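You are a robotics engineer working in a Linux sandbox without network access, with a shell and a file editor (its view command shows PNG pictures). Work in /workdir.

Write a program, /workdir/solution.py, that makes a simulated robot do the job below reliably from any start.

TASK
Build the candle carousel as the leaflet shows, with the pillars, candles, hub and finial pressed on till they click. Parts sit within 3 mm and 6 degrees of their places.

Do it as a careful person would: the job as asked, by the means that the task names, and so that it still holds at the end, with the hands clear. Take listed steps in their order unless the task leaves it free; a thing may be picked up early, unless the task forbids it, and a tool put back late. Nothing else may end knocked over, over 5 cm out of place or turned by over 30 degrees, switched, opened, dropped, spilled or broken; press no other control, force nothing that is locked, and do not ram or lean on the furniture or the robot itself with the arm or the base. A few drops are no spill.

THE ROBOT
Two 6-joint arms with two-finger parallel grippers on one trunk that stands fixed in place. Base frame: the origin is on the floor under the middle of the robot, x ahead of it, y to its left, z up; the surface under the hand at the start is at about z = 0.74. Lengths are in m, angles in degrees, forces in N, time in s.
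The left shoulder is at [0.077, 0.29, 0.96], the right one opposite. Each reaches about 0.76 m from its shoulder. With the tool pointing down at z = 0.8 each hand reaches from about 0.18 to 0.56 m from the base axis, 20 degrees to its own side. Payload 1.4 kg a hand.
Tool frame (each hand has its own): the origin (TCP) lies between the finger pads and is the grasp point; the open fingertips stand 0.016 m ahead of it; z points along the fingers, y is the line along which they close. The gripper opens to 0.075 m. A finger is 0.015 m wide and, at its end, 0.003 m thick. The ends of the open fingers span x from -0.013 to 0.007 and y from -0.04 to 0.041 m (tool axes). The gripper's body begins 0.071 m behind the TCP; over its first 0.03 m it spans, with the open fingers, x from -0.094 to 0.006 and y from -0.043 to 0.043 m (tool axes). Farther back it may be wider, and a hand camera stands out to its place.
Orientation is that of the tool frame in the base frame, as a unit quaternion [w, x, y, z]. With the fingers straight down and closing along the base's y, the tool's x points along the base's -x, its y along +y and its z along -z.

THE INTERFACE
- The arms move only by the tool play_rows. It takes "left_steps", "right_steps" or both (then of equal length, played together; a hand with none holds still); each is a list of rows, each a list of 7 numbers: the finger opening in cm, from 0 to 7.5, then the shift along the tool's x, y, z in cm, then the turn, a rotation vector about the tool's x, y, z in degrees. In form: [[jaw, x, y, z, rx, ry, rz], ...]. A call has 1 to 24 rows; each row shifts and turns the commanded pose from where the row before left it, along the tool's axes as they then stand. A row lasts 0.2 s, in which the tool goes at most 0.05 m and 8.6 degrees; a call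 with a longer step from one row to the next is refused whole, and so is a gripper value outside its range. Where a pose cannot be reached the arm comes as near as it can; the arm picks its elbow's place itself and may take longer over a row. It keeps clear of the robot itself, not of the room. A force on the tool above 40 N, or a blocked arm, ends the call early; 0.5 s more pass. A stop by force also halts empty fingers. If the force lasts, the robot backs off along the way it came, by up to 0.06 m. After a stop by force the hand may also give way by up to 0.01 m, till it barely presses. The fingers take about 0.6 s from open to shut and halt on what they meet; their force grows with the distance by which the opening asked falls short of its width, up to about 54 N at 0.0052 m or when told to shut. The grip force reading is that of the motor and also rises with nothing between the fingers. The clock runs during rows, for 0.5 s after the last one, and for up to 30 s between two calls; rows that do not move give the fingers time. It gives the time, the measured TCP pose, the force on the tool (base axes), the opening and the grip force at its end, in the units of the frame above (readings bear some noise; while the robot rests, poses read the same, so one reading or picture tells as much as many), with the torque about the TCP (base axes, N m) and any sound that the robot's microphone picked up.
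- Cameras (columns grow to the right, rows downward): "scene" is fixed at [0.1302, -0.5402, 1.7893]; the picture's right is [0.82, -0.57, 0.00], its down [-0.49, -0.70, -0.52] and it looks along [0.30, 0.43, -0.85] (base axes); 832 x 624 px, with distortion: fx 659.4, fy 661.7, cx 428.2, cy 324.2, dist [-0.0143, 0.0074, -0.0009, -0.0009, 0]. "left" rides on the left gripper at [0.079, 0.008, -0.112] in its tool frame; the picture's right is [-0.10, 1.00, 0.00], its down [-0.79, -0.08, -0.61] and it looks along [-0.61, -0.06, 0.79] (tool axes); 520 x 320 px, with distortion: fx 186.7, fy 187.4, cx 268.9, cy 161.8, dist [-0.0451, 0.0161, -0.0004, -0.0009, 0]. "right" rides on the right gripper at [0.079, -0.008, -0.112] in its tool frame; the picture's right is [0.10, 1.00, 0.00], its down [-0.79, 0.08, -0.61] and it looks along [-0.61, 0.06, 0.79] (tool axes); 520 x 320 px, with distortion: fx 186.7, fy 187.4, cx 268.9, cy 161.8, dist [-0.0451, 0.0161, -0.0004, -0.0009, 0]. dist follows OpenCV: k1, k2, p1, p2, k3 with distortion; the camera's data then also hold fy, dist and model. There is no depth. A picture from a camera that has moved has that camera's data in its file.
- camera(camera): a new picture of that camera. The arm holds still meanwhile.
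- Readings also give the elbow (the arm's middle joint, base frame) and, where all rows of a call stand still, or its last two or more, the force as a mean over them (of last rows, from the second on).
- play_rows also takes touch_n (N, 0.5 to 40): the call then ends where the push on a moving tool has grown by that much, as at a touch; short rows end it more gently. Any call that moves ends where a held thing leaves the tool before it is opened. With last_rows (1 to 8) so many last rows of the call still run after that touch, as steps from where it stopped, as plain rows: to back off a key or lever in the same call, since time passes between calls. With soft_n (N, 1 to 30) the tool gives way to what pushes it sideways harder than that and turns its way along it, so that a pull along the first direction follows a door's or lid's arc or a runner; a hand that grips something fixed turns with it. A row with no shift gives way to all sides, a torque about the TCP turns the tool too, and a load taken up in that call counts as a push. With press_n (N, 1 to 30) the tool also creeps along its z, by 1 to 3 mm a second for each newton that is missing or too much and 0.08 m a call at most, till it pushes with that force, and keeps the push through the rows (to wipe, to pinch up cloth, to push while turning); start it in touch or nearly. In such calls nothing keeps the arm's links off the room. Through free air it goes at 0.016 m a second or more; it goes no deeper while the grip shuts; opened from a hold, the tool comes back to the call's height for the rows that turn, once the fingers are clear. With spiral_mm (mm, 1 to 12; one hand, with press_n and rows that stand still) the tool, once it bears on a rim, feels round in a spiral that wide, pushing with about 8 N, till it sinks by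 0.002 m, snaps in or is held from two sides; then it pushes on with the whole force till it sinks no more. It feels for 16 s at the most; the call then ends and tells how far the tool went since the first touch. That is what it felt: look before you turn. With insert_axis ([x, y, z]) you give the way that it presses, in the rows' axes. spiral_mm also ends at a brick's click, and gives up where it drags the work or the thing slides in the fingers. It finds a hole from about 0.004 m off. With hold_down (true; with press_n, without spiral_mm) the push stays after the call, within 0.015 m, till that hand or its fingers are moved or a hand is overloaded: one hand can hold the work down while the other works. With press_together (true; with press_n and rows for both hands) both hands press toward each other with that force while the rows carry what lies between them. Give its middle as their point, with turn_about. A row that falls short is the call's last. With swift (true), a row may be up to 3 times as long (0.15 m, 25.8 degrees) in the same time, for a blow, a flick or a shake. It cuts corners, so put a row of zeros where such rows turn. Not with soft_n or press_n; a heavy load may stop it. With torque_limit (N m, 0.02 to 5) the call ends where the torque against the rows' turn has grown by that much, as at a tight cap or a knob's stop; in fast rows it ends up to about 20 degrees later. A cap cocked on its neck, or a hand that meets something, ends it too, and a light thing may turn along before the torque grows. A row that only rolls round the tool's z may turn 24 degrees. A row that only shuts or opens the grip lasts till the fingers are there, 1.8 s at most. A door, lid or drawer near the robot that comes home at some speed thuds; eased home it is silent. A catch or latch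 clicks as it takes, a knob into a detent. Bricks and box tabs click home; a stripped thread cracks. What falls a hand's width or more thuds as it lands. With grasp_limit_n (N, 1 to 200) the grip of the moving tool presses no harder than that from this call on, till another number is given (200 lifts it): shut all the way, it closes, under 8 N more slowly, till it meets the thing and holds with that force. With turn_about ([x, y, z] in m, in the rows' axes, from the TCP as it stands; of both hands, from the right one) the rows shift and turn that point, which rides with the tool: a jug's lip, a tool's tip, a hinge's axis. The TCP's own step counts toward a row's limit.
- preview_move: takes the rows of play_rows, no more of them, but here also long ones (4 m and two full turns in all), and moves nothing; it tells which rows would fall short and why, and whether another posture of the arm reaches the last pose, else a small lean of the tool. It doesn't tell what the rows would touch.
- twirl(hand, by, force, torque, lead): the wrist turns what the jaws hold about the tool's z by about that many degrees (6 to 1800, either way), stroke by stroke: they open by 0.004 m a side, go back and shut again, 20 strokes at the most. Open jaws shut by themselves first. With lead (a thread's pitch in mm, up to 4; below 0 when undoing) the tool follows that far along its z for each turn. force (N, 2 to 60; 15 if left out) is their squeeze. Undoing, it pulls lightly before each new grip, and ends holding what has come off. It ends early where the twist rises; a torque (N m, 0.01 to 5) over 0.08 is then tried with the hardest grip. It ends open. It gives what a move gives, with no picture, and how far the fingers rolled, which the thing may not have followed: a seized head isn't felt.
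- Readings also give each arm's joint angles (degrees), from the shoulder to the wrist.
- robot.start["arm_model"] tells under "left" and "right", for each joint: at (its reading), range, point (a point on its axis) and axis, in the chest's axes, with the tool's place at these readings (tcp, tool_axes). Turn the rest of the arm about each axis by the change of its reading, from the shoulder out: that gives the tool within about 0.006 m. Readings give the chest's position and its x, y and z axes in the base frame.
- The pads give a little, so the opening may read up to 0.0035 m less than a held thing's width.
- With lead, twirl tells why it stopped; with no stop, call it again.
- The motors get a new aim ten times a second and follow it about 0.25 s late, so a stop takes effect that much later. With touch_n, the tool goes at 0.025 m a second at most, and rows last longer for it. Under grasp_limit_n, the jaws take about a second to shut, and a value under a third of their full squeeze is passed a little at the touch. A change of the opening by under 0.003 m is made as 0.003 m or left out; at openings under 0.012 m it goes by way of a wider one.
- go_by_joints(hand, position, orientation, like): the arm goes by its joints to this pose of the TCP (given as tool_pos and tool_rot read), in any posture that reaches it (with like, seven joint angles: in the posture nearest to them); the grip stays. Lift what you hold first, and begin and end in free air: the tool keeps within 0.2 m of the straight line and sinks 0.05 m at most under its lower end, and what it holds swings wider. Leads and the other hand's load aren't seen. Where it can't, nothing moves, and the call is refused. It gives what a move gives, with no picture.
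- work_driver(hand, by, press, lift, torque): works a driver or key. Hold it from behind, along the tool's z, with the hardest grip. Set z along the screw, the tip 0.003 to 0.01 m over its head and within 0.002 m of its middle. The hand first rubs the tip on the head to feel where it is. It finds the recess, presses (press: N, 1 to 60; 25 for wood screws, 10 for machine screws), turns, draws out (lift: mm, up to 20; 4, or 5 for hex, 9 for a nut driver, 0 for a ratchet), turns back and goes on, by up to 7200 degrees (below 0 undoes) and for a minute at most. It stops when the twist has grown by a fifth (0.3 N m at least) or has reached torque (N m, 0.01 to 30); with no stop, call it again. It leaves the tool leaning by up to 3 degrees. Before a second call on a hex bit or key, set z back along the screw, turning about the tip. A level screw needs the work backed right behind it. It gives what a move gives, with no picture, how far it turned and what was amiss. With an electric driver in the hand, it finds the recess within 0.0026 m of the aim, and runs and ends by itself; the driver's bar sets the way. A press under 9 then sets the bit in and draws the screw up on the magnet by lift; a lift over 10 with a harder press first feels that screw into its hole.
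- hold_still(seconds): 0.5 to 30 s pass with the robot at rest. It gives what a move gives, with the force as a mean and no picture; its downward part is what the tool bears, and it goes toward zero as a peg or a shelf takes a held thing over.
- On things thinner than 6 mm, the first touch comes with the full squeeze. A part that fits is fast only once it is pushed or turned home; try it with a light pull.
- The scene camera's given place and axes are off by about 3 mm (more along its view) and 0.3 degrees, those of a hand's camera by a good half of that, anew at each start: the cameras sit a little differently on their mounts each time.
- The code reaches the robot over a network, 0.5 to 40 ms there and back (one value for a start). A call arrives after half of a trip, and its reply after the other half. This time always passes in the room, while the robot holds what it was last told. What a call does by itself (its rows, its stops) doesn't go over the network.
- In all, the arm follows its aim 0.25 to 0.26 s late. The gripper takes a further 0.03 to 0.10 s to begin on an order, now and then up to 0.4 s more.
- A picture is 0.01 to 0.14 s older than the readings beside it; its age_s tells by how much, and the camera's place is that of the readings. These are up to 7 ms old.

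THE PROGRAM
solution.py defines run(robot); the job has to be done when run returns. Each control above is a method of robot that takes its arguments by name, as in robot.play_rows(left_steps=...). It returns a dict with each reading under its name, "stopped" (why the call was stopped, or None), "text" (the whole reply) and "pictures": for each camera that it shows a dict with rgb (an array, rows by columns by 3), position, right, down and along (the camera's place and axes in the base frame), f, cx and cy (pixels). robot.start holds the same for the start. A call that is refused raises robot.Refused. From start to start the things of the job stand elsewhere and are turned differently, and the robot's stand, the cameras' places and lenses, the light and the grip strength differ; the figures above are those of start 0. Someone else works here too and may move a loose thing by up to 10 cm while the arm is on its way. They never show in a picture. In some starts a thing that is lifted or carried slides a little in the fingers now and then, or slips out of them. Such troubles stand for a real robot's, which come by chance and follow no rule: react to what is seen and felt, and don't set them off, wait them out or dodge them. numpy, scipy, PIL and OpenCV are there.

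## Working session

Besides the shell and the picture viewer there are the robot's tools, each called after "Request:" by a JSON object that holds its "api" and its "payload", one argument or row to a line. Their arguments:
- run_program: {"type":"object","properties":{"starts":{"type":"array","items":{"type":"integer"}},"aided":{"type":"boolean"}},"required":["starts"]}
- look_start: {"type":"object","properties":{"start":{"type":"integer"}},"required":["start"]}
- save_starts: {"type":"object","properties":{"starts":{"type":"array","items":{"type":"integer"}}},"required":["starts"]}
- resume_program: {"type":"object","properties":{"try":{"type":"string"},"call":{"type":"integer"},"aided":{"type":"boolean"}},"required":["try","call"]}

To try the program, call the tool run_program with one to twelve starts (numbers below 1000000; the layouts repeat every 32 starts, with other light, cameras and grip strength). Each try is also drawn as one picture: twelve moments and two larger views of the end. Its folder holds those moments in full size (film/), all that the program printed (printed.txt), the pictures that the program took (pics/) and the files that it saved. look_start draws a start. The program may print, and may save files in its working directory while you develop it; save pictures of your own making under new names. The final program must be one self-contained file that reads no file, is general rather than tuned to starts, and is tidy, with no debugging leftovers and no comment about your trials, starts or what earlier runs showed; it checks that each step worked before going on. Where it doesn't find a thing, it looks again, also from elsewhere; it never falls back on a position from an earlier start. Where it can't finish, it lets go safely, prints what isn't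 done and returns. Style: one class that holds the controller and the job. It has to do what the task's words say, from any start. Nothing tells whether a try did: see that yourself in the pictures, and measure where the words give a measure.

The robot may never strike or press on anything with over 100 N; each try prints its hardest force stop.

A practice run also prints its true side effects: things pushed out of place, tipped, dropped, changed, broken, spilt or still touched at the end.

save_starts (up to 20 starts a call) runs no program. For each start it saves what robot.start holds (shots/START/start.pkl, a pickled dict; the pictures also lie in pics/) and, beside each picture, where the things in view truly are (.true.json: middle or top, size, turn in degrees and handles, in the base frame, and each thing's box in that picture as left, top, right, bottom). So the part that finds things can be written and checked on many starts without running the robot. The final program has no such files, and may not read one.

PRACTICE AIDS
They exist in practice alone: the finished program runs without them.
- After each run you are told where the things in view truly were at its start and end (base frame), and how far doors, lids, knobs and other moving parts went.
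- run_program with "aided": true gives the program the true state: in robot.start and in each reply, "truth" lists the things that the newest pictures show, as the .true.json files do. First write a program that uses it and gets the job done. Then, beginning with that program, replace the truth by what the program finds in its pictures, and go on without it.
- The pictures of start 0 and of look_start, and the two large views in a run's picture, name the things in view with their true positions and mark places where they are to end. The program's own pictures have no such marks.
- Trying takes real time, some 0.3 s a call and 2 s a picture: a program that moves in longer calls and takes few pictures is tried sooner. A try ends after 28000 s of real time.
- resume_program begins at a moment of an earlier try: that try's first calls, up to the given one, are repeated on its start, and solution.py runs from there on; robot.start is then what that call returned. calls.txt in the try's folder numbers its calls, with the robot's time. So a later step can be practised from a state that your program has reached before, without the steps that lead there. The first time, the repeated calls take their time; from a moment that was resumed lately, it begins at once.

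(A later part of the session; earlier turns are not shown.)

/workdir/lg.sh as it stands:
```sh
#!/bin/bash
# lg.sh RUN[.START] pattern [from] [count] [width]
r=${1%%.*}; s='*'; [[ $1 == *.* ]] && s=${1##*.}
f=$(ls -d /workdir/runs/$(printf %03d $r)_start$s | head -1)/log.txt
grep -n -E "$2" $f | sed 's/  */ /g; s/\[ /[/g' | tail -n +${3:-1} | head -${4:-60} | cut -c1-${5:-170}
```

```bash
cd /workdir; cat src/f_control.py
```

```text
from e_body import *
# ---------------------------------------------------------------- the controller and the job

TOUCHING = np.array([20, 20, 7.5])     # force readings that the joints' friction does not explain
MOST_LEAD = 0.228                    # of the command over the tool, beyond which the arm counts as blocked
SHUTTING = 6.0                       # seconds in which wide jaws come down and close gently on a vane
POKE, REGRIP = 60 * DEG, 4.0     # the rotor's turn by one poke, and the cost of gripping anew
NEAR = 0.25                          # how far a part may be from another and still be in a hand's way
SURVEY = ((0.22, 0.12), (0.1, 0.1), (0.12, 0.44), (0.36, 0.42))     # from the table's near edge and to the side
KIT = {"leaflet": 1, "base": 1, "tray": 1, "rack": 1, "yoke": 1, "turntable": 1, "block": 1, "hub": 1, "pillar": 3,
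       "candle": 3, "vane": 6, "tree": 3, "finial": 1}


class Trouble(Exception):
    """A step that did not work as planned."""


@dataclass(eq=False)
class Arm:
    name: str
    foot: np.ndarray
    hand: Frame                 # anchored at the reading
    camera: Frame
    fingers: list
    command: np.ndarray
    jaw: float = WIDE
    opening: float = WIDE
    joints: np.ndarray = None
    force: np.ndarray = None
    load: Frame = None
    wish: Place = None          # where the load is to go
    sure: bool = True           # how the load sits


@dataclass(order=True)
class Sighting:
    """A pose that a picture suggests for a thing, with the share of its edges that are seen there."""
    merit: float = 0
    share: float = 0
    T: np.ndarray = field(default=None, compare=False)
    holder: Frame = field(default=None, compare=False)
    size: int = field(default=0, compare=False)
    hits: float = field(default=0, compare=False)


@dataclass
class Station:
    """A place for a part after a turn of the rotor, with the cost and the tool's pose there by arm and grip."""
    place: Place
    turn: float
    penalty: float
    costs: np.ndarray
    tools: np.ndarray


@dataclass(eq=False)
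class Move:
    """One carry of a part to a place, after a turn of the rotor, or a touch with a fingertip.

    `hold` is the tool's pose: for a carry in the part's frame, for a touch in the room.
    """
    cost: float = np.inf
    part: Frame = None
    arm: Arm = None
    grip: Grip = None
    hold: np.ndarray = None
    place: Place = None
    turn: float = 0.0

    def __lt__(self, other):
        return self.cost < other.cost


class Carousel:
    """Finds the kit's parts, builds the carousel from them and checks each step."""

    def __init__(self, robot):
        self.robot = robot
        self.state, self.covariance, self.used = np.zeros(330), np.zeros((330, 330)), 0
        self.things, self.robot_parts = [], [Frame(pose(), None, "trunk", TRUNK_SHAPE)]
        self.snaps, self.pops = 0, 0
        self.arms = [self.make_arm(name, robot.start) for name in HANDS]
        self.scene = self.track(Frame(camera_pose(robot.start["pictures"]["scene"])), spread(3, 0.3, 4))
        self.casts = {name: table_colour(picture["rgb"]) for name, picture in robot.start["pictures"].items()}
        self.kit = [Frame(pose(), None, kind, SHAPES[kind]) for kind, count in KIT.items() for _ in range(count)]
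        self.table, self.rng = np.array([(0.35, -0.5), (0.8, 0.6)]), np.random.default_rng(0)
        self.tried = []
        self.probe, self.fallen, self.restless, self.served, self.homes = Frame(pose()), set(), set(), set(), set()
        self.pressings, self.patience, self.setbacks, self.attempt, self.failures = {}, 40, 0, pose(), []
        self.surveyed, self.inspected, self.time, self.rates = False, False, robot.start["t"], {}
        self.seats = {kind: [Place(self.first(host), at, depth, force) for at in poses]
                      for kind, (host, poses, depth, force) in SEATS.items()}
        self.read(robot.start)

    def first(self, kind):
        return next(thing for thing in self.kit if thing.kind == kind)

    def riders(self, thing):
        """The thing and the known things that move with it."""
        return [rider for rider in self.things if any(frame is thing for frame, _, _ in lineage(rider))]

    def other(self, arm):
        return self.arms[1 - self.arms.index(arm)]

    def make_arm(self, name, start):
        reading = tool_pose(start, name)
        hand = self.track(Frame(reading), ARM_SPREAD)
        hand.error[6:10] = SAG
        camera = self.track(Frame(inv(reading) @ camera_pose(start["pictures"][name]), hand), spread(1.8, 0.2))
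        fingers = [Frame(pose(), hand, "finger", shape) for shape in FINGER_SHAPES]
        self.robot_parts += fingers + [Frame(pose(), hand, "palm", PALM_SHAPE)]
        foot = np.add(start["chest position"], start["arm_model"][name]["point"][0])
        return Arm(name, foot, hand, camera, fingers, reading)

    # ------------------------------------------------------------ the joint estimate

    def track(self, frame, deviations):
        """Let the frame's error start afresh at zero with these standard deviations."""
        if not len(frame.rows):
            frame.rows = np.arange(self.used, self.used + len(deviations))
            frame.error, frame.basis = self.state[self.used:self.used + len(deviations)], np.eye(6, len(deviations))
            self.used += len(deviations)
        frame.error[:] = self.covariance[frame.rows] = self.covariance[:, frame.rows] = 0
        self.loosen(frame, deviations)
        return frame

    def loosen(self, frame, deviations):
        self.covariance[frame.rows, frame.rows] += deviations ** 2

    def assume(self, thing, T, parent, deviations, pivot=None):
        """Take the thing to have pose T and to move with that parent; it may be turned about its pivot."""
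        thing.parent, thing.anchor = parent, T if parent is None else inv(parent.T) @ T
        self.track(thing, deviations)
        thing.basis[:3, 3:] = skew(thing.anchor[:3, :3] @ (thing.shape.centre if pivot is None else pivot))

    def doubt(self, frame):
        """Standard deviations of the frame's pose in its parent."""
        return np.sqrt(np.diag(frame.basis @ self.covariance[np.ix_(frame.rows, frame.rows)] @ frame.basis.T))

    def fit(self, view, wanted, free, reaches, prior=None):
        """Move the free frames till the wanted things' outlines lie on the picture's edges.

        Returns the outlines, and the rows and information with which `learn` narrows the covariance.
        """
        rows = np.concatenate([frame.rows for frame in free])
        prior = self.state.copy() if prior is None else prior
        spread_of, found, information = self.covariance[np.ix_(rows, rows)], [], np.zeros((len(rows), len(rows)))
        for stage, reach in enumerate(reaches):
            if stage % 2 == 0:
                found = outlines(view, wanted, self.things + self.robot_parts, reach=reach)
            for _ in range(2 if found else 0):
                rates, offsets, trust = edge_equations(found, free, reach)
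                drift = (self.state - prior)[rows]
                offsets = offsets + rates @ drift
                for scale in (reach, 0.5 * reach, max(0.6, 0.3 * reach)):
                    weight = trust / (1 + ((offsets - rates @ drift) / scale) ** 2) ** 2 / max(1, reach / 2) ** 2
                    information = rates.T @ (rates * weight[:, None])
                    gain = np.linalg.solve(np.eye(len(rows)) + information @ spread_of, rates.T @ (weight * offsets))
                    drift = spread_of @ gain
                self.state[:] = prior + self.covariance[:, rows] @ gain
        for outline in found:
            match(outline, 1.5)
        return found, (rows, information)

    def learn(self, rows, information):
        columns = self.covariance[:, rows]
        self.covariance -= columns @ np.linalg.solve(np.eye(len(rows)) + information @ columns[rows],
                                                     information) @ columns.T
        self.covariance = (self.covariance + self.covariance.T) / 2

    # ------------------------------------------------------------ moving

    def read(self, reply):
        """Take over the time and the readings of both arms."""
        self.rates = {vane: rate for vane, rate in self.rates.items() if vane in self.adrift()}
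        self.creep(reply["t"] - self.time)
        self.time = reply["t"]
        for arm in self.arms:
            joints = np.delete(reply[arm.name + "_joint angles"], 2) * DEG
            if arm.joints is not None:
                rows, kept = arm.hand.rows[-6:], math.exp(-np.linalg.norm(joints - arm.joints) / (25 * DEG))
                self.state[rows] *= kept
                self.covariance[rows] *= kept
                self.covariance[:, rows] *= kept
                self.covariance[rows, rows] += (1 - kept ** 2) * SLACK ** 2
            arm.joints, arm.opening, arm.force = joints, reply[arm.name + "_opening"], reply[arm.name + "_ft_force"]
            arm.hand.anchor, arm.hand.basis = tool_pose(reply, arm.name), error_basis(arm, joints)
            for finger, sign in zip(arm.fingers, (1, -1)):
                finger.anchor = pose(sign * arm.opening / 2 * Y)

    def adrift(self):
        """The vanes on the table that have moved lately and may go on creeping."""
        return [vane for vane in self.loose("vane") if vane in self.restless and not vane.parent]

    def creep(self, seconds):
        """Take the creeping vanes to go on for so long."""
        for vane, rate in self.rates.items():
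            vane.anchor = crept(vane.anchor, rate * seconds)

    def play(self, arm, targets, firm=False, **options):
        """Command the tool through these poses, one row each where they are near enough.

        Tells whether the arm could follow; a stop by force is a trouble unless the move is meant to be firm.
        """
        targets = [T for start, end in zip([arm.command, *targets], targets) for T in line(start, end, 0.048)]
        for first in range(0, len(targets), 24):
            rows, command = [], arm.command
            for T in targets[first:first + 24]:
                step = inv(command) @ T
                row = np.r_[100 * arm.jaw, 100 * step[:3, 3], rotvec(step[:3, :3]) / DEG].round(2)
                command = command @ pose(row[1:4] / 100, rot(row[4:] * DEG))
                rows.append(row.tolist())
            try:
                reply = self.robot.play_rows(**{arm.name + "_steps": rows}, **options)
            except self.robot.Refused as refusal:
                raise Trouble(f"a move was refused: {refusal}") from refusal
            self.read(reply)
            heard = "".join(reply["text"].split("heard:")[1:])
            self.snaps += heard.count("snap") + heard.count("click")
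            self.pops += heard.count("pop")
            held_up = reply["stopped"] or "out of reach" in reply["text"]
            arm.command = arm.hand.anchor if held_up else command
            if arm.load and arm.opening < EMPTY:
                raise Trouble(f"the {arm.load.kind} slipped out")
            if reply["stopped"] and not firm:
                raise Trouble(f"the {arm.name} arm was stopped")
            if held_up:
                return False
        return True

    def pause(self, seconds):
        self.read(self.robot.hold_still(seconds=seconds))

    def glide(self, arm, goal, stride=0.012, **options):
        """Move the tool straight to a true pose."""
        return self.play(arm, line(arm.command, reading_for(arm, goal), stride), **options)

    def set_jaw(self, arm, jaw, **options):
        arm.jaw = min(jaw, WIDE)
        self.play(arm, [arm.command], firm=True, **options)

    def settle(self, arm, goal, across, along):
        """Creep to a true pose despite friction, unless something is in the way."""
        for _ in range(6):
            miss = gap(arm.hand.T, goal)
            if np.linalg.norm(miss[:2]) < across and abs(miss[2]) < along or (np.abs(arm.force) > TOUCHING).any():
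                break
            self.play(arm, line(arm.command, nudged(arm.command, miss * (1, 1, 0.8, 0.5, 0.5, 0.5)), 0.006))

    def rotor(self):
        """The built-in things that turn with the turntable."""
        return [thing for thing in self.riders(self.first("turntable")) if thing.seat]

    def turning(self, turn):
        """The motion of the rotor when it is turned so far."""
        axle = self.seats["turntable"][0].T
        return axle @ spin(turn) @ inv(axle)

    def solids(self, *ignored, turn=0.0):
        """What an arm has to keep clear of, also as it would stand after a turn of the rotor."""
        rotor, motion = self.rotor() if turn else (), self.turning(turn)
        return [(TRUNK, pose())] + [(thing.shape, motion @ thing.T if thing in rotor else thing.T)
                                    for thing in self.things if thing not in ignored]

    def room(self, arm, q, balls, solids):
        """The arm's clearance from the solids and from the other arm in each of these postures."""
        other = self.other(arm)
        centres, radii = body_balls(arm, q, balls)
        theirs, their_radii = body_balls(other, other.joints[None], BULK)
        ours, our_radii = body_balls(arm, q, BULK)
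        apart = np.linalg.norm(ours[:, :, None] - theirs[0], axis=-1) - our_radii[:, None] - their_radii
        return np.minimum(clearance(centres, radii, solids), apart.min((1, 2)))

    def route(self, arm, goal):
        """A clear way to a true pose, as postures with their clearances."""
        balls = np.vstack([hand_balls(arm.opening), load_balls(arm.load)]) if arm.load else hand_balls(arm.jaw)
        solids, start = self.solids(arm.load), arm.hand.T
        (first, last), (_, slack) = joints_for(arm, np.array([start, goal]))
        if slack < -3 * DEG:
            raise Trouble(f"out of the {arm.name} arm's reach")
        ends = self.room(arm, np.array([first, last]), balls, solids)
        for batch, plans in enumerate(via_postures(arm, start, goal, self.rng)):
            paths = [posture_path(arm, [first, *vias, last]) for vias in plans]
            rooms = np.split(self.room(arm, np.vstack([q for q, _ in paths]), balls, solids),
                             np.cumsum([len(q) for q, _ in paths])[:-1])
            options = []
            for (q, travelled), room in zip(paths, rooms):
                away = np.maximum(np.array([travelled, travelled[-1] - travelled]) - 0.06, 0)
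                needed = (np.minimum(ends - 2 * MM, 0.8 * ends)[:, None] + 0.15 * away).min(0)
                if (room >= np.minimum(needed, (14 - batch) * MM)).all():
                    tight = max((np.minimum(needed, 28 * MM) - room).max(), 0) / MM
                    options.append(((np.diff(travelled) / stride_for(room[1:])).sum() + 2 * tight, q, travelled, room))
            if options:
                return min(options, key=lambda option: option[0])[1:]
        raise Trouble(f"no clear way for the {arm.name} arm")

    def travel(self, arm, goal):
        """Move to a true pose around whatever stands in the way, slowly where there is little room."""
        for _ in range(3):
            q, travelled, room = self.route(arm, goal)
            stride = np.minimum(stride_for(room), 0.012 + 0.4 * np.minimum(travelled, travelled[-1] - travelled))
            clock = np.r_[0, np.cumsum(np.diff(travelled) / np.minimum(stride[1:], stride[:-1]))]
            ticks = np.linspace(0, clock[-1], math.ceil(clock[-1] + 0.01) + 1)[1:]
            q = np.stack([np.interp(ticks, clock, column) for column in q.T], 1)
            if self.play(arm, list(reading_for(arm, linkage(arm, q)[2]))):
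                lag = gap(arm.command, arm.hand.anchor)
                if np.linalg.norm(lag[:3]) > 25 * MM:
                    self.glide(arm, raised(arm.hand.T, HOVER), firm=True)
                    raise Trouble(f"the {arm.name} arm has met something")
                arm.command = nudged(arm.command, lag * (0.3, 0.3, 0.45, 0.3, 0.3, 0.3))
                return
            if np.linalg.norm(gap(arm.hand.T, goal) * (1, 1, 1, 0.1, 0.1, 0.1)) < 15 * MM:
                return
        raise Trouble(f"the {arm.name} arm falls short")

    def park(self, arm):
        if np.abs(arm.joints - PARKED).max() > 10 * DEG:
            self.travel(arm, linkage(arm, PARKED)[2])

    # ------------------------------------------------------------ looking

    def picture(self, arm=None):
        name, camera = (arm.name, arm.camera) if arm else ("scene", self.scene)
        return make_view(self.robot.camera(camera=name)["pictures"][name], camera, self.casts[name])

    def look(self, arm=None):
        return self.align(self.picture(arm))

    def align(self, view):
        """Bring the estimate into line with a picture."""
        arm, prior = next((arm for arm in self.arms if arm.camera is view.camera), None), self.state.copy()
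        wanted = self.things + (arm.fingers if arm and not arm.load else [])
        free = list({frame: 0 for end in wanted + [view.camera] for frame, _, _ in lineage(end) if len(frame.rows)})
        for thing in self.things:
            self.loosen(thing, spread(4, 0, 0, 2) if thing in self.adrift() else spread(0.1, 0.05, 0.03))
        unsure = self.doubt(arm.hand)[3:].max() / DEG if arm else 0
        if unsure > 0.6:
            fixed = [thing for thing in wanted if thing.parent is not arm.hand and thing not in self.adrift()]
            turn = best_turn(view, outlines(view, fixed, self.things + self.robot_parts, 6, 8), min(6, 2.5 * unsure))
            nudge = gap(arm.hand.T, view.T @ pose(R=rot(turn)) @ inv(arm.camera.local))
            pull = self.covariance[:, arm.hand.rows] @ arm.hand.basis.T
            self.state += pull @ np.linalg.solve(arm.hand.basis @ pull[arm.hand.rows], nudge)
        found, evidence = self.fit(view, wanted, free, (6, 4, 3, 2, 1.5) if unsure > 0.6 else (4, 3, 2, 1.5), prior)
        self.learn(*evidence)
        view.cache["found"] = found
        return view

    def pick(self, view, thing, anchors, bias=0, marks=None):
        """Give a thing the anchor at which a picture shows most edges of the marks, by default of all that it bears."""
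        merits = []
        for thing.anchor in anchors:
            found = outlines(view, marks or self.riders(thing), self.things + self.robot_parts)
            for outline in found:
                match(outline, 2)
            merits.append(sum((o.trust * np.exp(-(o.offsets / 2.5) ** 2) - 0.3).sum() for o in found))
        merits[0] += bias
        thing.anchor = anchors[np.argmax(merits)]
        self.note("pick", thing.kind, gap(anchors[0], thing.anchor) / np.repeat([MM, DEG], 3), bias, int(max(merits) - merits[0]), int(max(merits) - np.median(merits)))

    def find_spin(self, view, thing, most, bias=0, marks=None):
        """Spin a thing by the angle up to `most` that fits a picture best."""
        self.pick(view, thing, thing.anchor @ spin(np.r_[0, np.arange(-most, most + 0.01, 3 * DEG)]), bias, marks)
        self.loosen(thing, spread(0, 0, 0, 3))
```

```bash
cd /workdir; sed -n 225,300p src/i_job.py
```

```text
        else:
            self.pin(part, place)
        if place in self.seats["yoke"]:
            self.first("turntable").play = GUIDED
            self.pin(self.first("turntable"), self.seats["turntable"][0])
        self.let_go(arm, arm.opening + JAW_PLAY)
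        view = self.picture(arm)
        if place.host is not None and place.height(part) > PROUD:
            self.note("high", round(place.height(part) / MM, 1))
            self.pick(view, part, pose(np.outer(np.linspace(-place.height(part), 0, 5), Z)) @ part.anchor)
        if place in self.seats["turntable"] + self.seats["hub"]:
            self.find_spin(view, part, math.pi / len(SYMMETRY[part.kind]))
        self.align(view)
        self.note("RELEASED", part.kind, "%.2f/%d" % agreement(view.cache["found"], part), (inv(place.T) @ part.T)[:3, 3] / MM, "tilt %.1f" % (tilt_of(inv(place.T) @ part.T) / DEG))
        highest = place.depth - 3 * MM if self.pressings.get(part, 0) < 2 else 3 * MM
        part.seat = place if seating and (clicked or shows(view, part, 0.3) and place.height(part) < highest) else None
        if seating:
            self.served.add(place)
        if part.seat and part not in self.pressings:
            sure = clicked and place.height(part) < 1.6 * MM
            self.pressings[part], self.setbacks = TRUST[part.kind] if sure and place.clicks else 0, 0
        if not part.seat and not shows(view, part, 0.3):
            self.lose(part)
        self.review(view)

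    def deliver(self, arm, wish=None):
        """Put the load at the place wished for, or else wherever it can be gripped anew."""
        for _ in range(4):
            place, near = self.destination(arm, wish)
            if wish and place.host is not wish.host:
                self.failures.append(self.attempt)
            self.attempt = near
            mouths = [Place(place.host, raised(place.at, place.depth))]
            if place in self.seats["yoke"]:
                rod = self.first("turntable")
                mouths.insert(0, Place(rod, inv(rod.T) @ pose(apply(rod.T, ROD_TOP), place.T[:3, :3])))
            expected = mouths[0].T
            self.travel(arm, self.carrying(arm, raised(expected, 25 * MM), near))
            self.loosen(arm.load, IN_HAND)
            steady = self.check_load(arm, self.picture(arm))
            self.review(self.look())
            if steady and self.stays(mouths[0], expected, 8 * MM):
                break
        clicked = False
        if place.host is None:
            self.glide(arm, self.carrying(arm, raised(place.T, 4 * MM), near), 0.006)
            self.play(arm, line(arm.command, self.bear(arm, self.carrying(arm, place.T, near), 1), 0.003))
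        else:
            for mouth in mouths:
                self.enter(arm, mouth, near, place.depth - 2.7 * MM, 12 if place in self.seats[arm.load.kind] else 6)
            clicked = self.push_home(arm, place, near, place.forces)
        self.release(arm, place, clicked)

    def lift(self, arm, grip):
        """Raise the load off the table. Unless the jaws' gap has made sure what it is, a picture has to."""
        part, start = arm.load, arm.hand.T
        sure = grip.width is not None or part.kind == "vane" and BAR < arm.opening < EDGEWISE
        self.glide(arm, raised(start, HOVER if sure else HOVER / 2), 0.008)
        for eye in (arm, None):
            view = self.picture(eye)
            self.check_load(arm, view)
            share, count = agreement(view.cache["found"], part)
            if sure or (shows(view, part, 0.35) if eye else share > 0.6 and count > 20):
                return
        self.glide(arm, raised(start, -6 * MM), 0.005)
        self.let_go(arm, arm.opening + JAW_PLAY)
        self.lose(part)
        raise Trouble(f"the jaws do not seem to hold the {part.kind}")

    def draw_out(self, arm, holder):
        """Rock the load up out of its hole, and see that it has not wedged there and taken the holder along."""
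        part, start, beat = arm.load, arm.hand.T, np.arange(1, 25)
        upright = pose(part.T[:3, 3], swing(part.T[:3, 2], Z) @ part.T[:3, :3])
        for rock in (1.2 * DEG, 2.5 * DEG, 4 * DEG):
            rocking = rock * np.c_[np.cos(beat), np.sin(beat)] * np.minimum(np.minimum(beat, 24 - beat) / 3, 1)[:, None]
            tools = nudged(upright, np.c_[np.outer(beat * 0.8 * MM, Z), rocking, 0 * beat]) @ inv(part.local)
```

```bash
cd /workdir; cat src/g_find.py
```

```text
    # ------------------------------------------------------------ finding things

    def note(self, *a): pass

    def measure_table(self, view):
        """Widen the table's known bounds to where the picture shows its top."""
        x, y = np.mgrid[0.1:1.1:0.005, -0.8:0.95:0.005]
        grid = np.stack([x, y, np.full_like(x, TABLE_Z)], -1)
        pixels = project(view, grid)
        green = (sample(SHARES[colour_codes(view), TABLE], pixels) > 0.95) & in_picture(view, pixels)
        inner = grid[green & (green.sum(0) > 20) & (green.sum(1) > 20)[:, None]][:, :2]
        self.table = np.array([np.vstack([self.table[:1], inner]).min(0), np.vstack([self.table[1:], inner]).max(0)])
        return view

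    def perches(self, kind):
        """Whether things of this kind may lie on top of others."""
        return kind in PERCHING or kind in self.fallen

    def suppose(self, thing, T, holder=None):
        """Take a loose thing to be about there: in a holder, on the bare table, or perched on something."""
        if holder is not None:
            if holder.shape is None:
                return self.assume(thing, T, holder, 2.5 * IN_HAND, apply(inv(T), holder.T[:3, 3]))
            return self.assume(thing, T, holder, spread(0.5, 2, 0.3, 5), TIPS.get(thing.kind, np.zeros(3)))
        if self.perches(thing.kind) and self.gaps(thing, T).min() < 6 * MM:
            return self.assume(thing, T, None, spread(6, 8, 5))
        flat = thing.kind in FLAT and tilt_of(T) < DEG
        self.assume(thing, T, None, spread(6, 0, 0, 8) if flat else spread(6, 1.5, 0.5, 8))

    def gaps(self, thing, T):
        """How far points of a thing in this pose are from the other things."""
        points = apply(T, SURFACES[thing.kind][0])
        return np.min([np.ones(len(points))] + [
            distance(other.shape, apply(inv(other.T), points)) for other in self.things if other is not thing
            and np.linalg.norm(other.T[:3, 3] - T[:3, 3]) < 2 * (other.shape.radius + thing.shape.radius)], 0)

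    def topples(self, thing, T):
        """Whether nothing would keep a thing in this pose."""
        points = apply(T, SURFACES[thing.kind][0])
        borne = points[np.minimum(points[:, 2] - TABLE_Z, self.gaps(thing, T)) < 8 * MM] - apply(T, thing.shape.centre)
        return not len(borne) or (borne @ about(Z, ALL_ROUND)[:, 0].T).max(0).min() < -10 * MM

    def sight(self, canvas, T, holder, size):
        """Fit the probe to the picture from this pose on, and tell how well a patch of that size bears it out."""
        probe = self.probe
        self.suppose(probe, T, holder)
        share, count = agreement(self.fit(canvas.view, [probe], [probe], (4, 3, 2, 1.5))[0])
        (gain,), (seen,), (area,), hits = *colour_fit(canvas, probe.kind, probe.T[None]), share * count
        self.tried.append((probe.kind, share, count, gain / area, gain/max(seen,size,1), area, holder is not None, probe.T))
        middle = apply(probe.T, probe.shape.centre)[:2]
        if (middle < self.table[0] - 20 * MM).any() or middle[1] > self.table[1, 1] + 20 * MM:
            return Sighting()
        if count < 12 or gain < (0.05 * seen if holder else max(0.25 * seen, 0.2 * area)):
            return Sighting()
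        share += 0.6 * max(gain / max(area, size) - 0.45, 0)
        if holder is None:
            share *= (1 - 2 * (self.gaps(probe, probe.T) < -2.5 * MM).mean()) * (1 - 0.3 * self.topples(probe, probe.T))
        return Sighting(max(share, 0) ** 2 * gain, share, probe.T, holder, size, hits)

    def best_sighting(self, canvas, poses, holder, size):
        """The best that can be made of some guessed poses."""
        kind, best, tried = self.probe.kind, Sighting(), []
        gains, _, areas = colour_fit(canvas, kind, np.array(poses))
        for k in np.argsort(-gains):
            poor = gains[k] < max((0.05 if holder else 0.2) * areas[k], 0.7 * gains.max())
            if poor or len(tried) >= 10 or best.share > 1.05 and kind not in self.fallen:
                break
            if not any(alike(kind, poses[k], other) for other in tried):
                best = max(best, self.sight(canvas, poses[k], holder, size))
                tried += [poses[k], self.probe.T]
        if best.share < 0.3:
            return best
        rivals = [best.T @ spin(turn * DEG) for turn in TURNS.get(kind, ())]
        if kind == "vane" and kind in self.fallen and holder is None and canvas.view.camera is not self.scene:
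            rivals.append(turned_over(best.T))
        return max([best] + [self.sight(canvas, rival, holder, size) for rival in rivals])

    def sockets(self, kind, ignored=None):
        """The free holes for things of a kind in the holders that they come in."""
        places = [Place(holder, at, SOCKET_DEPTHS[kind]) for name, at in SOCKETS.get(kind, []) for holder in self.things
                  if holder.kind == name]
        taken = [thing.T[:3, 3] for thing in self.things if thing.parent is not None and thing is not ignored]
        return [place for place in places if all(np.linalg.norm(place.T[:3, 3] - point) > 8 * MM for point in taken)]

    def sightings(self, canvas, kind):
        """Things of one kind that a picture shows, in holders and lying about, as long as more turn up."""
        self.probe.kind, self.probe.shape, fresh = kind, SHAPES[kind], True
        sockets = [([place.T], place.host, 0) for place in self.sockets(kind)]
        sockets += [([seat.T], seat.host, 0) for seat in self.vacant(kind) if seat in self.served]
        rests = RESTS[kind] + FALLS.get(kind, []) * (kind in self.fallen)
        while fresh:
            fresh, patches = False, ((guesses(canvas, kind, rests, self.perches(kind), blob, self.rng), None, len(blob))
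                                     for blob in blobs(canvas, kind))
            for batches in (sockets, patches):
                least = 0.7 if kind in PERCHING and kind != "tree" else 0.6
                for one in sorted((self.best_sighting(canvas, *batch) for batch in batches), key=lambda s: -s.share):
                    if one.share > least and self.sight(canvas, one.T, one.holder, one.size).share > least:
                        fresh = batches is patches
                        paint(canvas, [self.probe])
                        yield one

    def check_built(self, view):
        """Notice when a picture shows that the rotor has spun or that a built-in part has left its seat."""
        built = [thing for thing in self.built() if thing.parent is thing.seat.host]
        if not built or not shows(view, self.first("base"), 0.4):
            return
        rotor, hub = self.first("turntable"), self.first("hub")
        for kinds in (POKES, ("tree",) if hub.seat else ()):
            marks, before = [thing for thing in built if thing.kind in kinds], rotor.anchor
            share, count = agreement(view.cache["found"], *marks) if marks else (1, 0)
            if count > 15 and share < 0.35:
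                self.jostle(rotor)
                self.find_spin(view, rotor, math.pi, 0.3 * count + 5, None if kinds is POKES else marks)
                if kinds is not POKES:
                    hub.anchor = inv(rotor.anchor) @ before @ hub.anchor
                self.align(view)
        for thing in built:
            share, count = agreement(view.cache["found"], thing)
            caged = thing.kind in ("tree", "pillar") and self.first("yoke").seat
            if count > 25 and share < 0.2 and len(self.riders(thing)) == 1 and not caged:
                others = [other for other in self.things if other is not thing] + self.robot_parts
                (gain,), _, (area,) = colour_fit(make_canvas(view, others, self.table), thing.kind, thing.T[None])
                self.note("GONE?", thing.kind, "%.2f/%d %.2f" % (share, count, gain / area), thing.T[:3, 3] / MM)
                if gain < -0.3 * area:
                    self.lose(thing)

    def resettle(self, view, thing, sighting):
        """Take a thing, with what is built onto it, to be where it has been sighted."""
        if not alike(thing.kind, sighting.T, thing.T):
            self.restless.add(thing)
            self.rates.pop(thing, None)
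        self.suppose(thing, nearest_turn(sighting.T, thing.T, SYMMETRY.get(thing.kind)), sighting.holder)
        self.homes.add((thing.kind, round(thing.anchor[0, 3], 2)))
        self.learn(*self.fit(view, [thing], [thing], (2, 1.5))[1])
        for part in self.built() if thing.kind == "base" else ():
            self.pin(part, part.seat)
        for printed in self.loose() if thing.kind == "leaflet" else ():
            behind, beside, _ = apply(inv(thing.T), printed.T[:3, 3])
            if behind > 0.02 and abs(beside) < 0.23:
                self.things.remove(printed)

    def review(self, view, suspect=None):
        """Search a picture for what is missing or not where it should be, and for a suspect that may have fallen."""
        self.check_built(view)
        suspect = suspect if suspect and suspect.kind in self.fallen else None
        shares = {o.thing: agreement([o]) for o in view.cache.get("found", ())}
        doubted = {thing: share for thing, (share, count) in shares.items()
                   if thing in self.loose() and count >= 12 and (share < 0.6 or thing is suspect)}
        if not doubted and len(self.things) == len(self.kit):
            return
        self.things = [thing for thing in self.things if thing not in doubted]
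        canvas = make_canvas(view, self.things + self.robot_parts, self.table)
        for kind in KIT:
            unsure = []
            for thing in (thing for thing in doubted if thing.kind == kind):
                (gain,), (seen,), (area,) = colour_fit(canvas, kind, thing.T[None])
                self.note("DOUBT", kind, "%.2f/%d" % shares[thing], "%.2f %.2f" % (gain / area, seen / area), thing.T[:3, 3] / MM)
                if seen < 0.3 * area and gain > -0.15 * area:
                    self.things.append(thing)
                    paint(canvas, [thing])
                elif gain > -0.15 * area:
                    unsure.append(thing)
            missing = [thing for thing in self.kit if thing.kind == kind and thing not in self.things + unsure]
            sightings = self.sightings(canvas, kind)
            while missing + unsure and (sighting := next(sightings, None)):
                middle = apply(sighting.T, SHAPES[kind].centre)
                near = [one for one in unsure if np.linalg.norm(apply(one.T, one.shape.centre) - middle) < 30 * MM]
                for thing in (near or missing or sorted(unsure, key=doubted.get) * bool(sighting.share > 0.9))[:1]:
                    self.note("SIGHT", kind, "%.2f" % sighting.share, "was %.2f" % doubted[thing] if thing in doubted else "new", sighting.T[:3, 3] / MM, bool(sighting.holder), gap(thing.T, sighting.T)[:3] / MM if thing in doubted else "")
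                    better = thing in missing or sighting.share > doubted[thing] + 0.3
                    if better or not alike(kind, sighting.T, thing.T):
                        self.resettle(view, thing, sighting)
                    thing.seat = next((seat for seat in self.vacant(kind) if seat.host is sighting.holder
                                       and np.linalg.norm(gap(seat.T, thing.T)[:3]) < seat.depth - 3 * MM), None)
                    self.things.append(thing)
                    (missing if thing in missing else unsure).remove(thing)
            self.things += unsure
            paint(canvas, unsure)

    def watch(self):
        """Measure how fast those vanes turn that keep moving by themselves."""
        before, seen, rates = {vane: vane.T for vane in self.adrift()}, self.time, {}
        if before:
            self.pause(4 if self.surveyed else 0.5)
            view, most = self.picture(), 3 * (self.time - seen)
            for vane, T in before.items():
                self.pick(view, vane, crept(vane.anchor, np.r_[0, np.arange(-most, most, 1.2)] * DEG), 3)
                rates[vane] = yaw_of(vane.T @ inv(T)) / (self.time - seen)
        self.rates = {vane: rate for vane, rate in rates.items() if abs(rate) > 0.8 * DEG}
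        self.restless = set(self.rates)

    def straying(self, T, angle):
        """For what share of its way a vane that creeps round so far is off the table or out of the hands' reach."""
        points = crept(T, np.linspace(0, angle, 16))[:, :2, 3]
        reach = np.min([np.linalg.norm(points - arm.foot[:2], axis=1) for arm in self.arms], 0)
        return np.mean((reach > 0.71) | ((points < self.table[0]) | (points > self.table[1])).any(1))

    def loose(self, kind=None):
        """The known things, of some kind or of all, that are neither built in nor held."""
        return [thing for thing in self.things if kind in (None, thing.kind) and thing.seat is None
                and all(thing is not arm.load for arm in self.arms)]

    def vantage(self, arm, point, distance, floor=0.0, along=Z):
        """A clear pose above some height from which the arm's camera sees a point, best along a line."""
        count, camera = 1500, arm.camera.local
        tools = pose(R=hand_axes(self.rng.uniform(-math.pi, math.pi, count), self.rng.uniform(-0.4, 1.1, count)))
        aims = tools[:, :3, :3] @ camera[:3, :3] @ unit(np.array([0, -0.35, 1]))
        lengths = distance * self.rng.uniform(0.8, 1.5, count)
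        tools[:, :3, 3] = point - lengths[:, None] * aims - tools[:, :3, :3] @ camera[:3, 3]
        q, slack = joints_for(arm, tools)
        costs = 5 * lengths - 2 * np.abs(aims @ along) + 0.5 * np.abs(q - arm.joints) @ LEVERS
        balls, solids = hand_balls(arm.jaw), self.solids()
        screens = [(thing.shape, thing.T) for thing in self.things + self.robot_parts
                   if thing.parent is not arm.hand]
        for k in np.argsort(costs):
            if (slack[k] > 8 * DEG and apply(tools[k], balls[:, :3])[:, 2].min() > floor
                    and self.room(arm, q[k:k + 1], balls, solids)[0] > 25 * MM
                    and cast(screens, point - lengths[k] * aims[k], aims[k:k + 1])[0][0] > 0.8 * lengths[k]):
                return tools[k]
        raise Trouble(f"the {arm.name} camera cannot see there")

    def survey(self):
        """Find the kit with the fixed camera, then with the hands' cameras, which also sets the arms right."""
        self.surveyed = True
        for arm in self.arms:
            self.park(arm)
        self.review(self.measure_table(self.look()))
        for arm in self.arms:
            for x, y in SURVEY:
                point = np.array([self.table[0, 0] + x, -SIDE[arm.name] * y, TABLE_Z])
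                self.travel(arm, self.vantage(arm, point, 0.36, 0.97))
                self.review(self.look(arm))
            self.park(arm)
        for kind in KIT:
            if kind in ("leaflet", "base") or kind in SEATS:
                self.search(kind, 6 if kind != "base" else 20)
        self.setbacks = 0

    def search(self, kind, views):
        """Look for the missing things of a kind near where they were last, and from elsewhere."""
        for count in range(views):
            missing = [thing for thing in self.kit if thing.kind == kind and thing not in self.things]
            if not missing:
                return
            point = np.r_[self.rng.uniform(self.table[0] + 0.05, np.minimum(self.table[1], 0.8) - 0.08), TABLE_Z]
            if missing[0].T[2, 3] > 0 and count % 3 != 2 and count < 9:
                point[:2] = missing[0].T[:2, 3] + self.rng.normal(0, 0.015 * count, 2)
            arm = self.arms[int(point[1] < self.rng.uniform(-0.1, 0.15))]
            self.note("SEARCH", kind, point / MM, arm.name)
            try:
                self.engage(arm, WIDE)
                self.travel(arm, self.vantage(arm, point, *((0.25, 0.86) if kind in PERCHING else (0.36, 0.97))))
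                self.review(self.look(arm))
            except Trouble:
                self.review(self.look())
        self.setbacks += views // 5
```

```bash
cd /workdir; ./lg.sh 70.222 'MOVE|TROUBLE|RELEASED|heard|CATCH|GONE|WAIT|RAKE' 0 200 200 | tail -70
```

```text
256:[395] MOVE candle right cost 1.1 from [462.9 -238. 745.7] to ('base', array([604.7, -87.4, 759.9])) grip [0. 0. 45.] [0.6 0. -0.8] [0. 1. 0.]
271:[440] play r 21 {'firm': True} at [603.5 -89.9 804.7] w 12.5 heard: snap
274:[442] RELEASED candle 0.74/67 [-0. 0. -0.4] tilt 0.1
281:[442] MOVE candle left cost 1.4 from [464.2 -186.2 745.9] to ('base', array([598.4, 82.6, 759.5])) grip [0. 0. 45.] [0.6 0. -0.8] [0. 1. 0.]
297:[494] play l 21 {'firm': True} at [596.1 84.4 805.9] w 12.6 heard: snap
300:[496] RELEASED candle 0.66/69 [-0. 0. 0.4] tilt 0.1
309:[496] MOVE candle right cost 0.6 from [461.9 -290.3 745.9] to ('base', array([454.2, -8. , 760. ])) grip [0. 0. 45.] [0.6 0. -0.8] [0. 1. 0.]
323:[543] play r 21 {'firm': True} at [451.5 -7.5 806.2] w 12.6 heard: snap
326:[545] RELEASED candle 0.60/68 [0. -0. 2.2] tilt 0.2
331:[545] MOVE yoke right cost 4.9 from [673. -379.1 740.1] to ('base', array([552.8, -3.6, 888.1])) grip [0. 0. 19.] [0. 0.8 -0.6] [-1. 0. 0.]
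346:[591] play r 1 at [546. -2.2 921.4] w 25.7 heard: pop
347:[592] play r 1 at [545.5 -1.8 920.8] w 25.6 heard: snap
350:[596] GONE? pillar 0.00/37 0.00 [518. -69. 747.4]
359:[633] play r 1 at [545.8 -0.6 922.1] w 25.4 heard: pop
360:[635] play r 1 at [546.3 -1. 920.9] w 25.2 heard: snap
363:[639] GONE? pillar 0.01/41 0.00 [517.8 -69.5 747.5]
390:[776] TROUBLE the yoke would not go in
408:[816] play r 1 at [544.5 -4.9 919.3] w 25.1 heard: pop
414:[821] RELEASED yoke 0.72/355 [-0. -0.3 -0.1] tilt 0.1
439:[887] play l 20 {'firm': True} at [519.1 60.4 914.4] w 0.0 heard: snap
445:[889] MOVE hub right cost 1.7 from [361.6 120.9 739.7] to ('turntable', array([552.8, -4.9, 931.1])) grip [0. 0. 20.] [0.6 0. -0.8] [0. 1. 0.]
461:[938] play r 23 {'firm': True} at [549.4 -9.7 956.2] w 55.0 heard: snap
465:[940] RELEASED hub 0.84/169 [0. -0. -0.2] tilt 0.0
470:[940] MOVE vane left cost 0.6 from [389. 213.4 764.8] to ('hub', array([571.3, -9.1, 960.2])) grip [24. 0. 5.4] [0.8 0. -0.6] [0. 1. 0.]
487:[985] RELEASED vane 0.76/43 [0.3 0.2 0.4] tilt 1.9
501:[1007] MOVE vane left cost 0.5 from [388.8 288.3 764.7] to ('hub', array([567.9, -15.1, 960.2])) grip [24. 0. 5.4] [0.8 0. -0.6] [0. 1. 0.]
513:[1043] play l 1 at [582.9 -25.1 981.4] w 9.0 heard: pop
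515:[1050] play l 4 at [581.4 -26.1 1008.8] w 9.0 heard: pop
524:[1060] RELEASED vane 0.57/44 [0.3 -0.1 0.3] tilt 1.7
532:[1075] play l 20 {'firm': True} at [614.2 7.7 911.6] w 0.0 heard: snap
554:[1130] play l 20 {'firm': True} at [518.3 59.5 914.6] w 0.0 heard: snap
569:[1156] MOVE vane left cost 1.8 from [538.8 288.9 764.5] to ('hub', array([567.5, -16.5, 960.3])) grip [24. 0. 5.4] [0.8 0. -0.6] [0. 1. 0.]
585:[1199] RELEASED vane 0.67/40 [0.4 0. 0.2] tilt 1.8
590:[1199] MOVE vane left cost 11.8 from [416.1 408.1 752.4] to ('table', array([447.1, 136.3, 752.3])) grip [8. 0. 5.4] [0. 0.5 -0.9] askew [0. 0.9 0.5]
602:[1233] RELEASED vane 0.58/115 [-1.8 -5.6 -0.4] tilt 0.7
610:[1233] CATCH [480.9 399.7 753.3] rate 1.4 cost 0.7 due 1253.0 left [0.2 0.5 -0.9] [-0.3 0.8 0.4]
623:[1272] RELEASED vane 0.92/108 [-1.4 2.3 1.7] tilt 0.9
629:[1272] MOVE vane left cost 11.1 from [594.3 237.1 751.5] to ('table', array([341.7, 50. , 752.3])) grip [8. 0. 5.4] [0.3 0.5 -0.8] askew [-0. -0.9 -0.5]
641:[1317] RELEASED vane 0.98/142 [-0.3 -3.9 -2.2] tilt 1.0
648:[1317] MOVE vane left cost 3.0 from [346.1 49.2 752.3] to ('hub', array([539.5, 8.5, 960.2])) grip [24. 0. 5.4] [-0.6 0.2 -0.7] askew turns [-0. -1. -0.3]
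665:[1356] RELEASED vane 0.79/150 [0.5 -0.1 0.7] tilt 2.1
670:[1356] MOVE vane left cost 13.8 from [710.1 298.2 751.5] to ('table', array([357.5, 91.7, 752.3])) grip [8. 0. 5.4] [0.8 0.3 -0.6] askew [0. 0.9 0.5]
684:[1413] RELEASED vane 0.83/64 [0.4 -8.7 -4.7] tilt 2.0
691:[1413] CATCH [255.4 87.7 752.4] rate 2.1 cost 0.3 due 1433.1 left [0.1 0.5 -0.9] [0. 0.9 0.5]
695:[1436] play l 1 {'firm': True, 'grasp_limit_n': 10} at [262.7 65.4 759.7] w 0.1 heard: thud
698:[1440] TROUBLE the jaws missed the vane
703:[1440] MOVE vane left cost 11.8 from [438.6 460.8 752.9] to ('table', array([403.6, 68.1, 752.3])) grip [8. 0. 5.4] [0.2 0.5 -0.8] askew [0. 0.9 0.5]
717:[1480] RELEASED vane 0.52/103 [-4.3 -6.1 -1.5] tilt 1.6
725:[1480] CATCH [506.5 384.7 753. ] rate 2.1 cost 0.9 due 1500.5 left [0.1 0.5 -0.8] [-0.4 0.8 0.4]
733:[1505] TROUBLE the jaws missed the vane
766:[1556] MOVE vane left cost 11.8 from [458.9 423.4 752.4] to ('table', array([403.6, 68.1, 752.3])) grip [8. 0. 5.4] [0.2 0.5 -0.8] askew [0. 0.9 0.5]
773:[1589] TROUBLE the vane lies otherwise than expected
779:[1589] MOVE vane left cost 10.5 from [457.1 429.3 758. ] to ('table', array([345.4, 131.9, 847.5])) grip [22. 0. 5.4] [0.8 -0.1 0.5] askew turns 0.075 [0.2 -0.8 -0.5]
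800:[1639] RELEASED vane 0.27/45 [2.2 3.2 -2. ] tilt 0.7
807:[1639] CATCH [352. 446.1 752.2] rate 2.1 cost 0.5 due 1658.7 left [0.8 0.3 -0.6] [0. 0.9 0.5]
822:[1675] RELEASED vane 0.85/78 [-5.7 1. -0.4] tilt 0.3
828:[1675] MOVE vane left cost 11.9 from [449.3 504.4 752.1] to ('table', array([403.6, 68.1, 752.3])) grip [8. 0. 5.4] [0.2 0.5 -0.8] askew [0. 0.9 0.5]
842:[1722] RELEASED vane 0.53/98 [0. 0.8 0.4] tilt 0.4
850:[1722] MOVE vane left cost 11.8 from [439.4 459. 753.7] to ('table', array([403.6, 68.1, 752.3])) grip [8. 0. 5.4] [0.2 0.5 -0.8] askew [0. 0.9 0.5]
861:[1759] TROUBLE the vane slipped out
868:[1759] MOVE vane left cost 11.7 from [424.4 435.5 752.8] to ('table', array([357.5, 91.7, 752.3])) grip [8. 0. 5.4] [0. 0.5 -0.9] askew [0. 0.9 0.5]
882:[1807] RELEASED vane 0.54/112 [-1. -2.4 0.3] tilt 0.9
890:[1807] CATCH [485.4 396.5 752.5] rate 1.6 cost 0.7 due 1827.5 left [0.1 0.5 -0.9] [-0.3 0.8 0.4]
905:[1846] RELEASED vane 0.93/107 [-0.3 2.1 1.6] tilt 0.6
911:[1846] MOVE vane left cost 11.9 from [439.2 460.7 752.7] to ('table', array([357.5, 91.7, 752.3])) grip [8. 0. 5.4] [0. 0.5 -0.9] askew [0. 0.9 0.5]
918:[1876] TROUBLE the vane lies otherwise than expected
924:[1876] MOVE vane left cost 10.1 from [439.1 467.6 757.8] to ('table', array([345.4, 131.9, 847.5])) grip [22. 0. 5.4] [0.8 -0.2 0.5] askew turns 0.075 [0.1 -0.8 -0.5]
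939:[1917] RELEASED vane 0.00/61 [0. 0. 0.] tilt 0.0
954:[1940] MOVE vane left cost 3.6 from [464.9 474. 752.4] to ('hub', array([538.7, 5.2, 960.3])) grip [24. 0. 5.4] [-0.6 0.2 -0.7] askew turns [-0. -1. -0.3]
974:[1980] RELEASED vane 0.81/148 [0.4 -0. 0.8] tilt 1.9
```

```bash
cd /workdir; ./lg.sh 70.222 '' 685 30 230; ls runs/070_start222 | head -20; cat show.py | head -40
```

```text
685:
686:[1413] CHECKPOINT c1090 call 1090 real 1550 robot 974
687:[1413] STEP vane
688:[1413] LOOK 218 scene moved [0. -0. 0. 0. 0. -0.] 0.91s 
689:[1413] DOUBT tray 0.56/476 0.43 0.97 [464. 288.6 739.5]
690:[1413] pick vane [-26.1 4.4 0. -0. 0. 12. ] 3 60 63
691:[1413] CATCH [255.4 87.7 752.4] rate 2.1 cost 0.3 due 1433.1 left [0.1 0.5 -0.9] [0. 0.9 0.5]
692:[1426] LOOK 220 left moved [0.2 -0.4 0. 0.1 0.1 0. ] 0.61s 
693:[1426] caught up [-2.6 -5.1 -0.1] [281.2 91.7 752.3] lead 7.5
694:[1426] repinch 0.3 [0.3 -0.1 -0.3]
695:[1436] play l 1 {'firm': True, 'grasp_limit_n': 10} at [262.7 65.4 759.7] w 0.1 heard: thud
696:[1436] gentle 0.1
697:[1437] shut 0.1 0.0 [-1. 2. 1.8]
698:[1440] TROUBLE the jaws missed the vane
699:
700:[1440] CHECKPOINT c1104 call 1104 real 1567 robot 986
701:[1440] STEP vane
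702:[1440] LOOK 221 scene moved [0. -0. 0. 0. 0. 0.] 0.47s 
703:[1440] MOVE vane left cost 11.8 from [438.6 460.8 752.9] to ('table', array([403.6, 68.1, 752.3])) grip [8. 0. 5.4] [0.2 0.5 -0.8] askew [0. 0.9 0.5]
704:[1465] LOOK 222 left moved [0.4 0. -0.2 -0.1 -0.1 -0.1] 0.25s 
705:[1465] DOUBT vane 0.96/84 0.90 0.95 [438.6 461.2 752.4]
706:[1465] SIGHT vane 1.18 was 0.96 [438.2 461.1 752.8] False [-0.4 -0.1 0.4]
707:[1465] confirm vane 0.96/84 True [0. 0.4 -0.5] [0.1 0.1 -0. ]
708:[1467] LOOK 223 left moved [0.3 1.4 0.3 0. -0. 0.1] 0.24s 
709:[1469] gentle 10.1
710:[1471] shut 9.1 13.8 [0.9 -0.1 4.2]
711:[1472] LOOK 224 left moved [-0.2 -0.4 -0.3 -0.1 0.1 -0.1] 0.18s vane 0.84/38
712:[1472] load 0.84/38
713:[1475] LOOK 225 left moved [0.1 -0.4 0.2 -0.1 0.3 -0. ] 0.25s vane 0.79/39
714:[1475] load 0.79/39
c0.ck
c1008.ck
c1032.ck
c105.ck
c1065.ck
c1090.ck
c1104.ck
c1123.ck
c1137.ck
c1161.ck
c1168.ck
c1195.ck
c1218.ck
c1240.ck
c1257.ck
c1280.ck
c1304.ck
c1310.ck
c1335.ck
c134.ck
"""show.py run cols scale n[:kind[:width]] ... -> v/m.png (suffix r on n = raw)"""
from dev import *
import glob
_r=(sys.argv[1]+'.*').split('.'); run=glob.glob(f'/workdir/runs/{int(_r[0]):03d}_start{_r[1]}')[0]; cols=int(sys.argv[2]); sc=float(sys.argv[3]); ims=[]
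for a in sys.argv[4:]:
    a=a.split(':'); raw=a[0].endswith('r'); v,th,d=load_look(f'{run}/looks/{int(a[0].rstrip("r")):03d}.pkl'); crop=None
    if len(a)>1:
        if a[1]=='tcp': p=min((H[:3,3] for H in d['hands']),key=lambda p:np.linalg.norm(project(v,p)-v.K[:2,2])+1000*np.linalg.norm(p-v.T[:3,3]))
        elif a[1] in 'LR': p=d['hands']['LR'.index(a[1])][:3,3]
        else:
            k=a[1].rstrip('0123456789'); t=[t for t in th if t.kind==k][int(a[1][len(k):] or 0)]; p=apply(t.T,t.shape.centre)
        crop=(*project(v,p),int(a[2]) if len(a)>2 else 120)
    im=draw(v,th,sc,crop,only=[] if raw else None); cv2.putText(im,a[0],(3,14),0,.5,(255,255,255)); ims.append(im)
tile(ims,cols)
```

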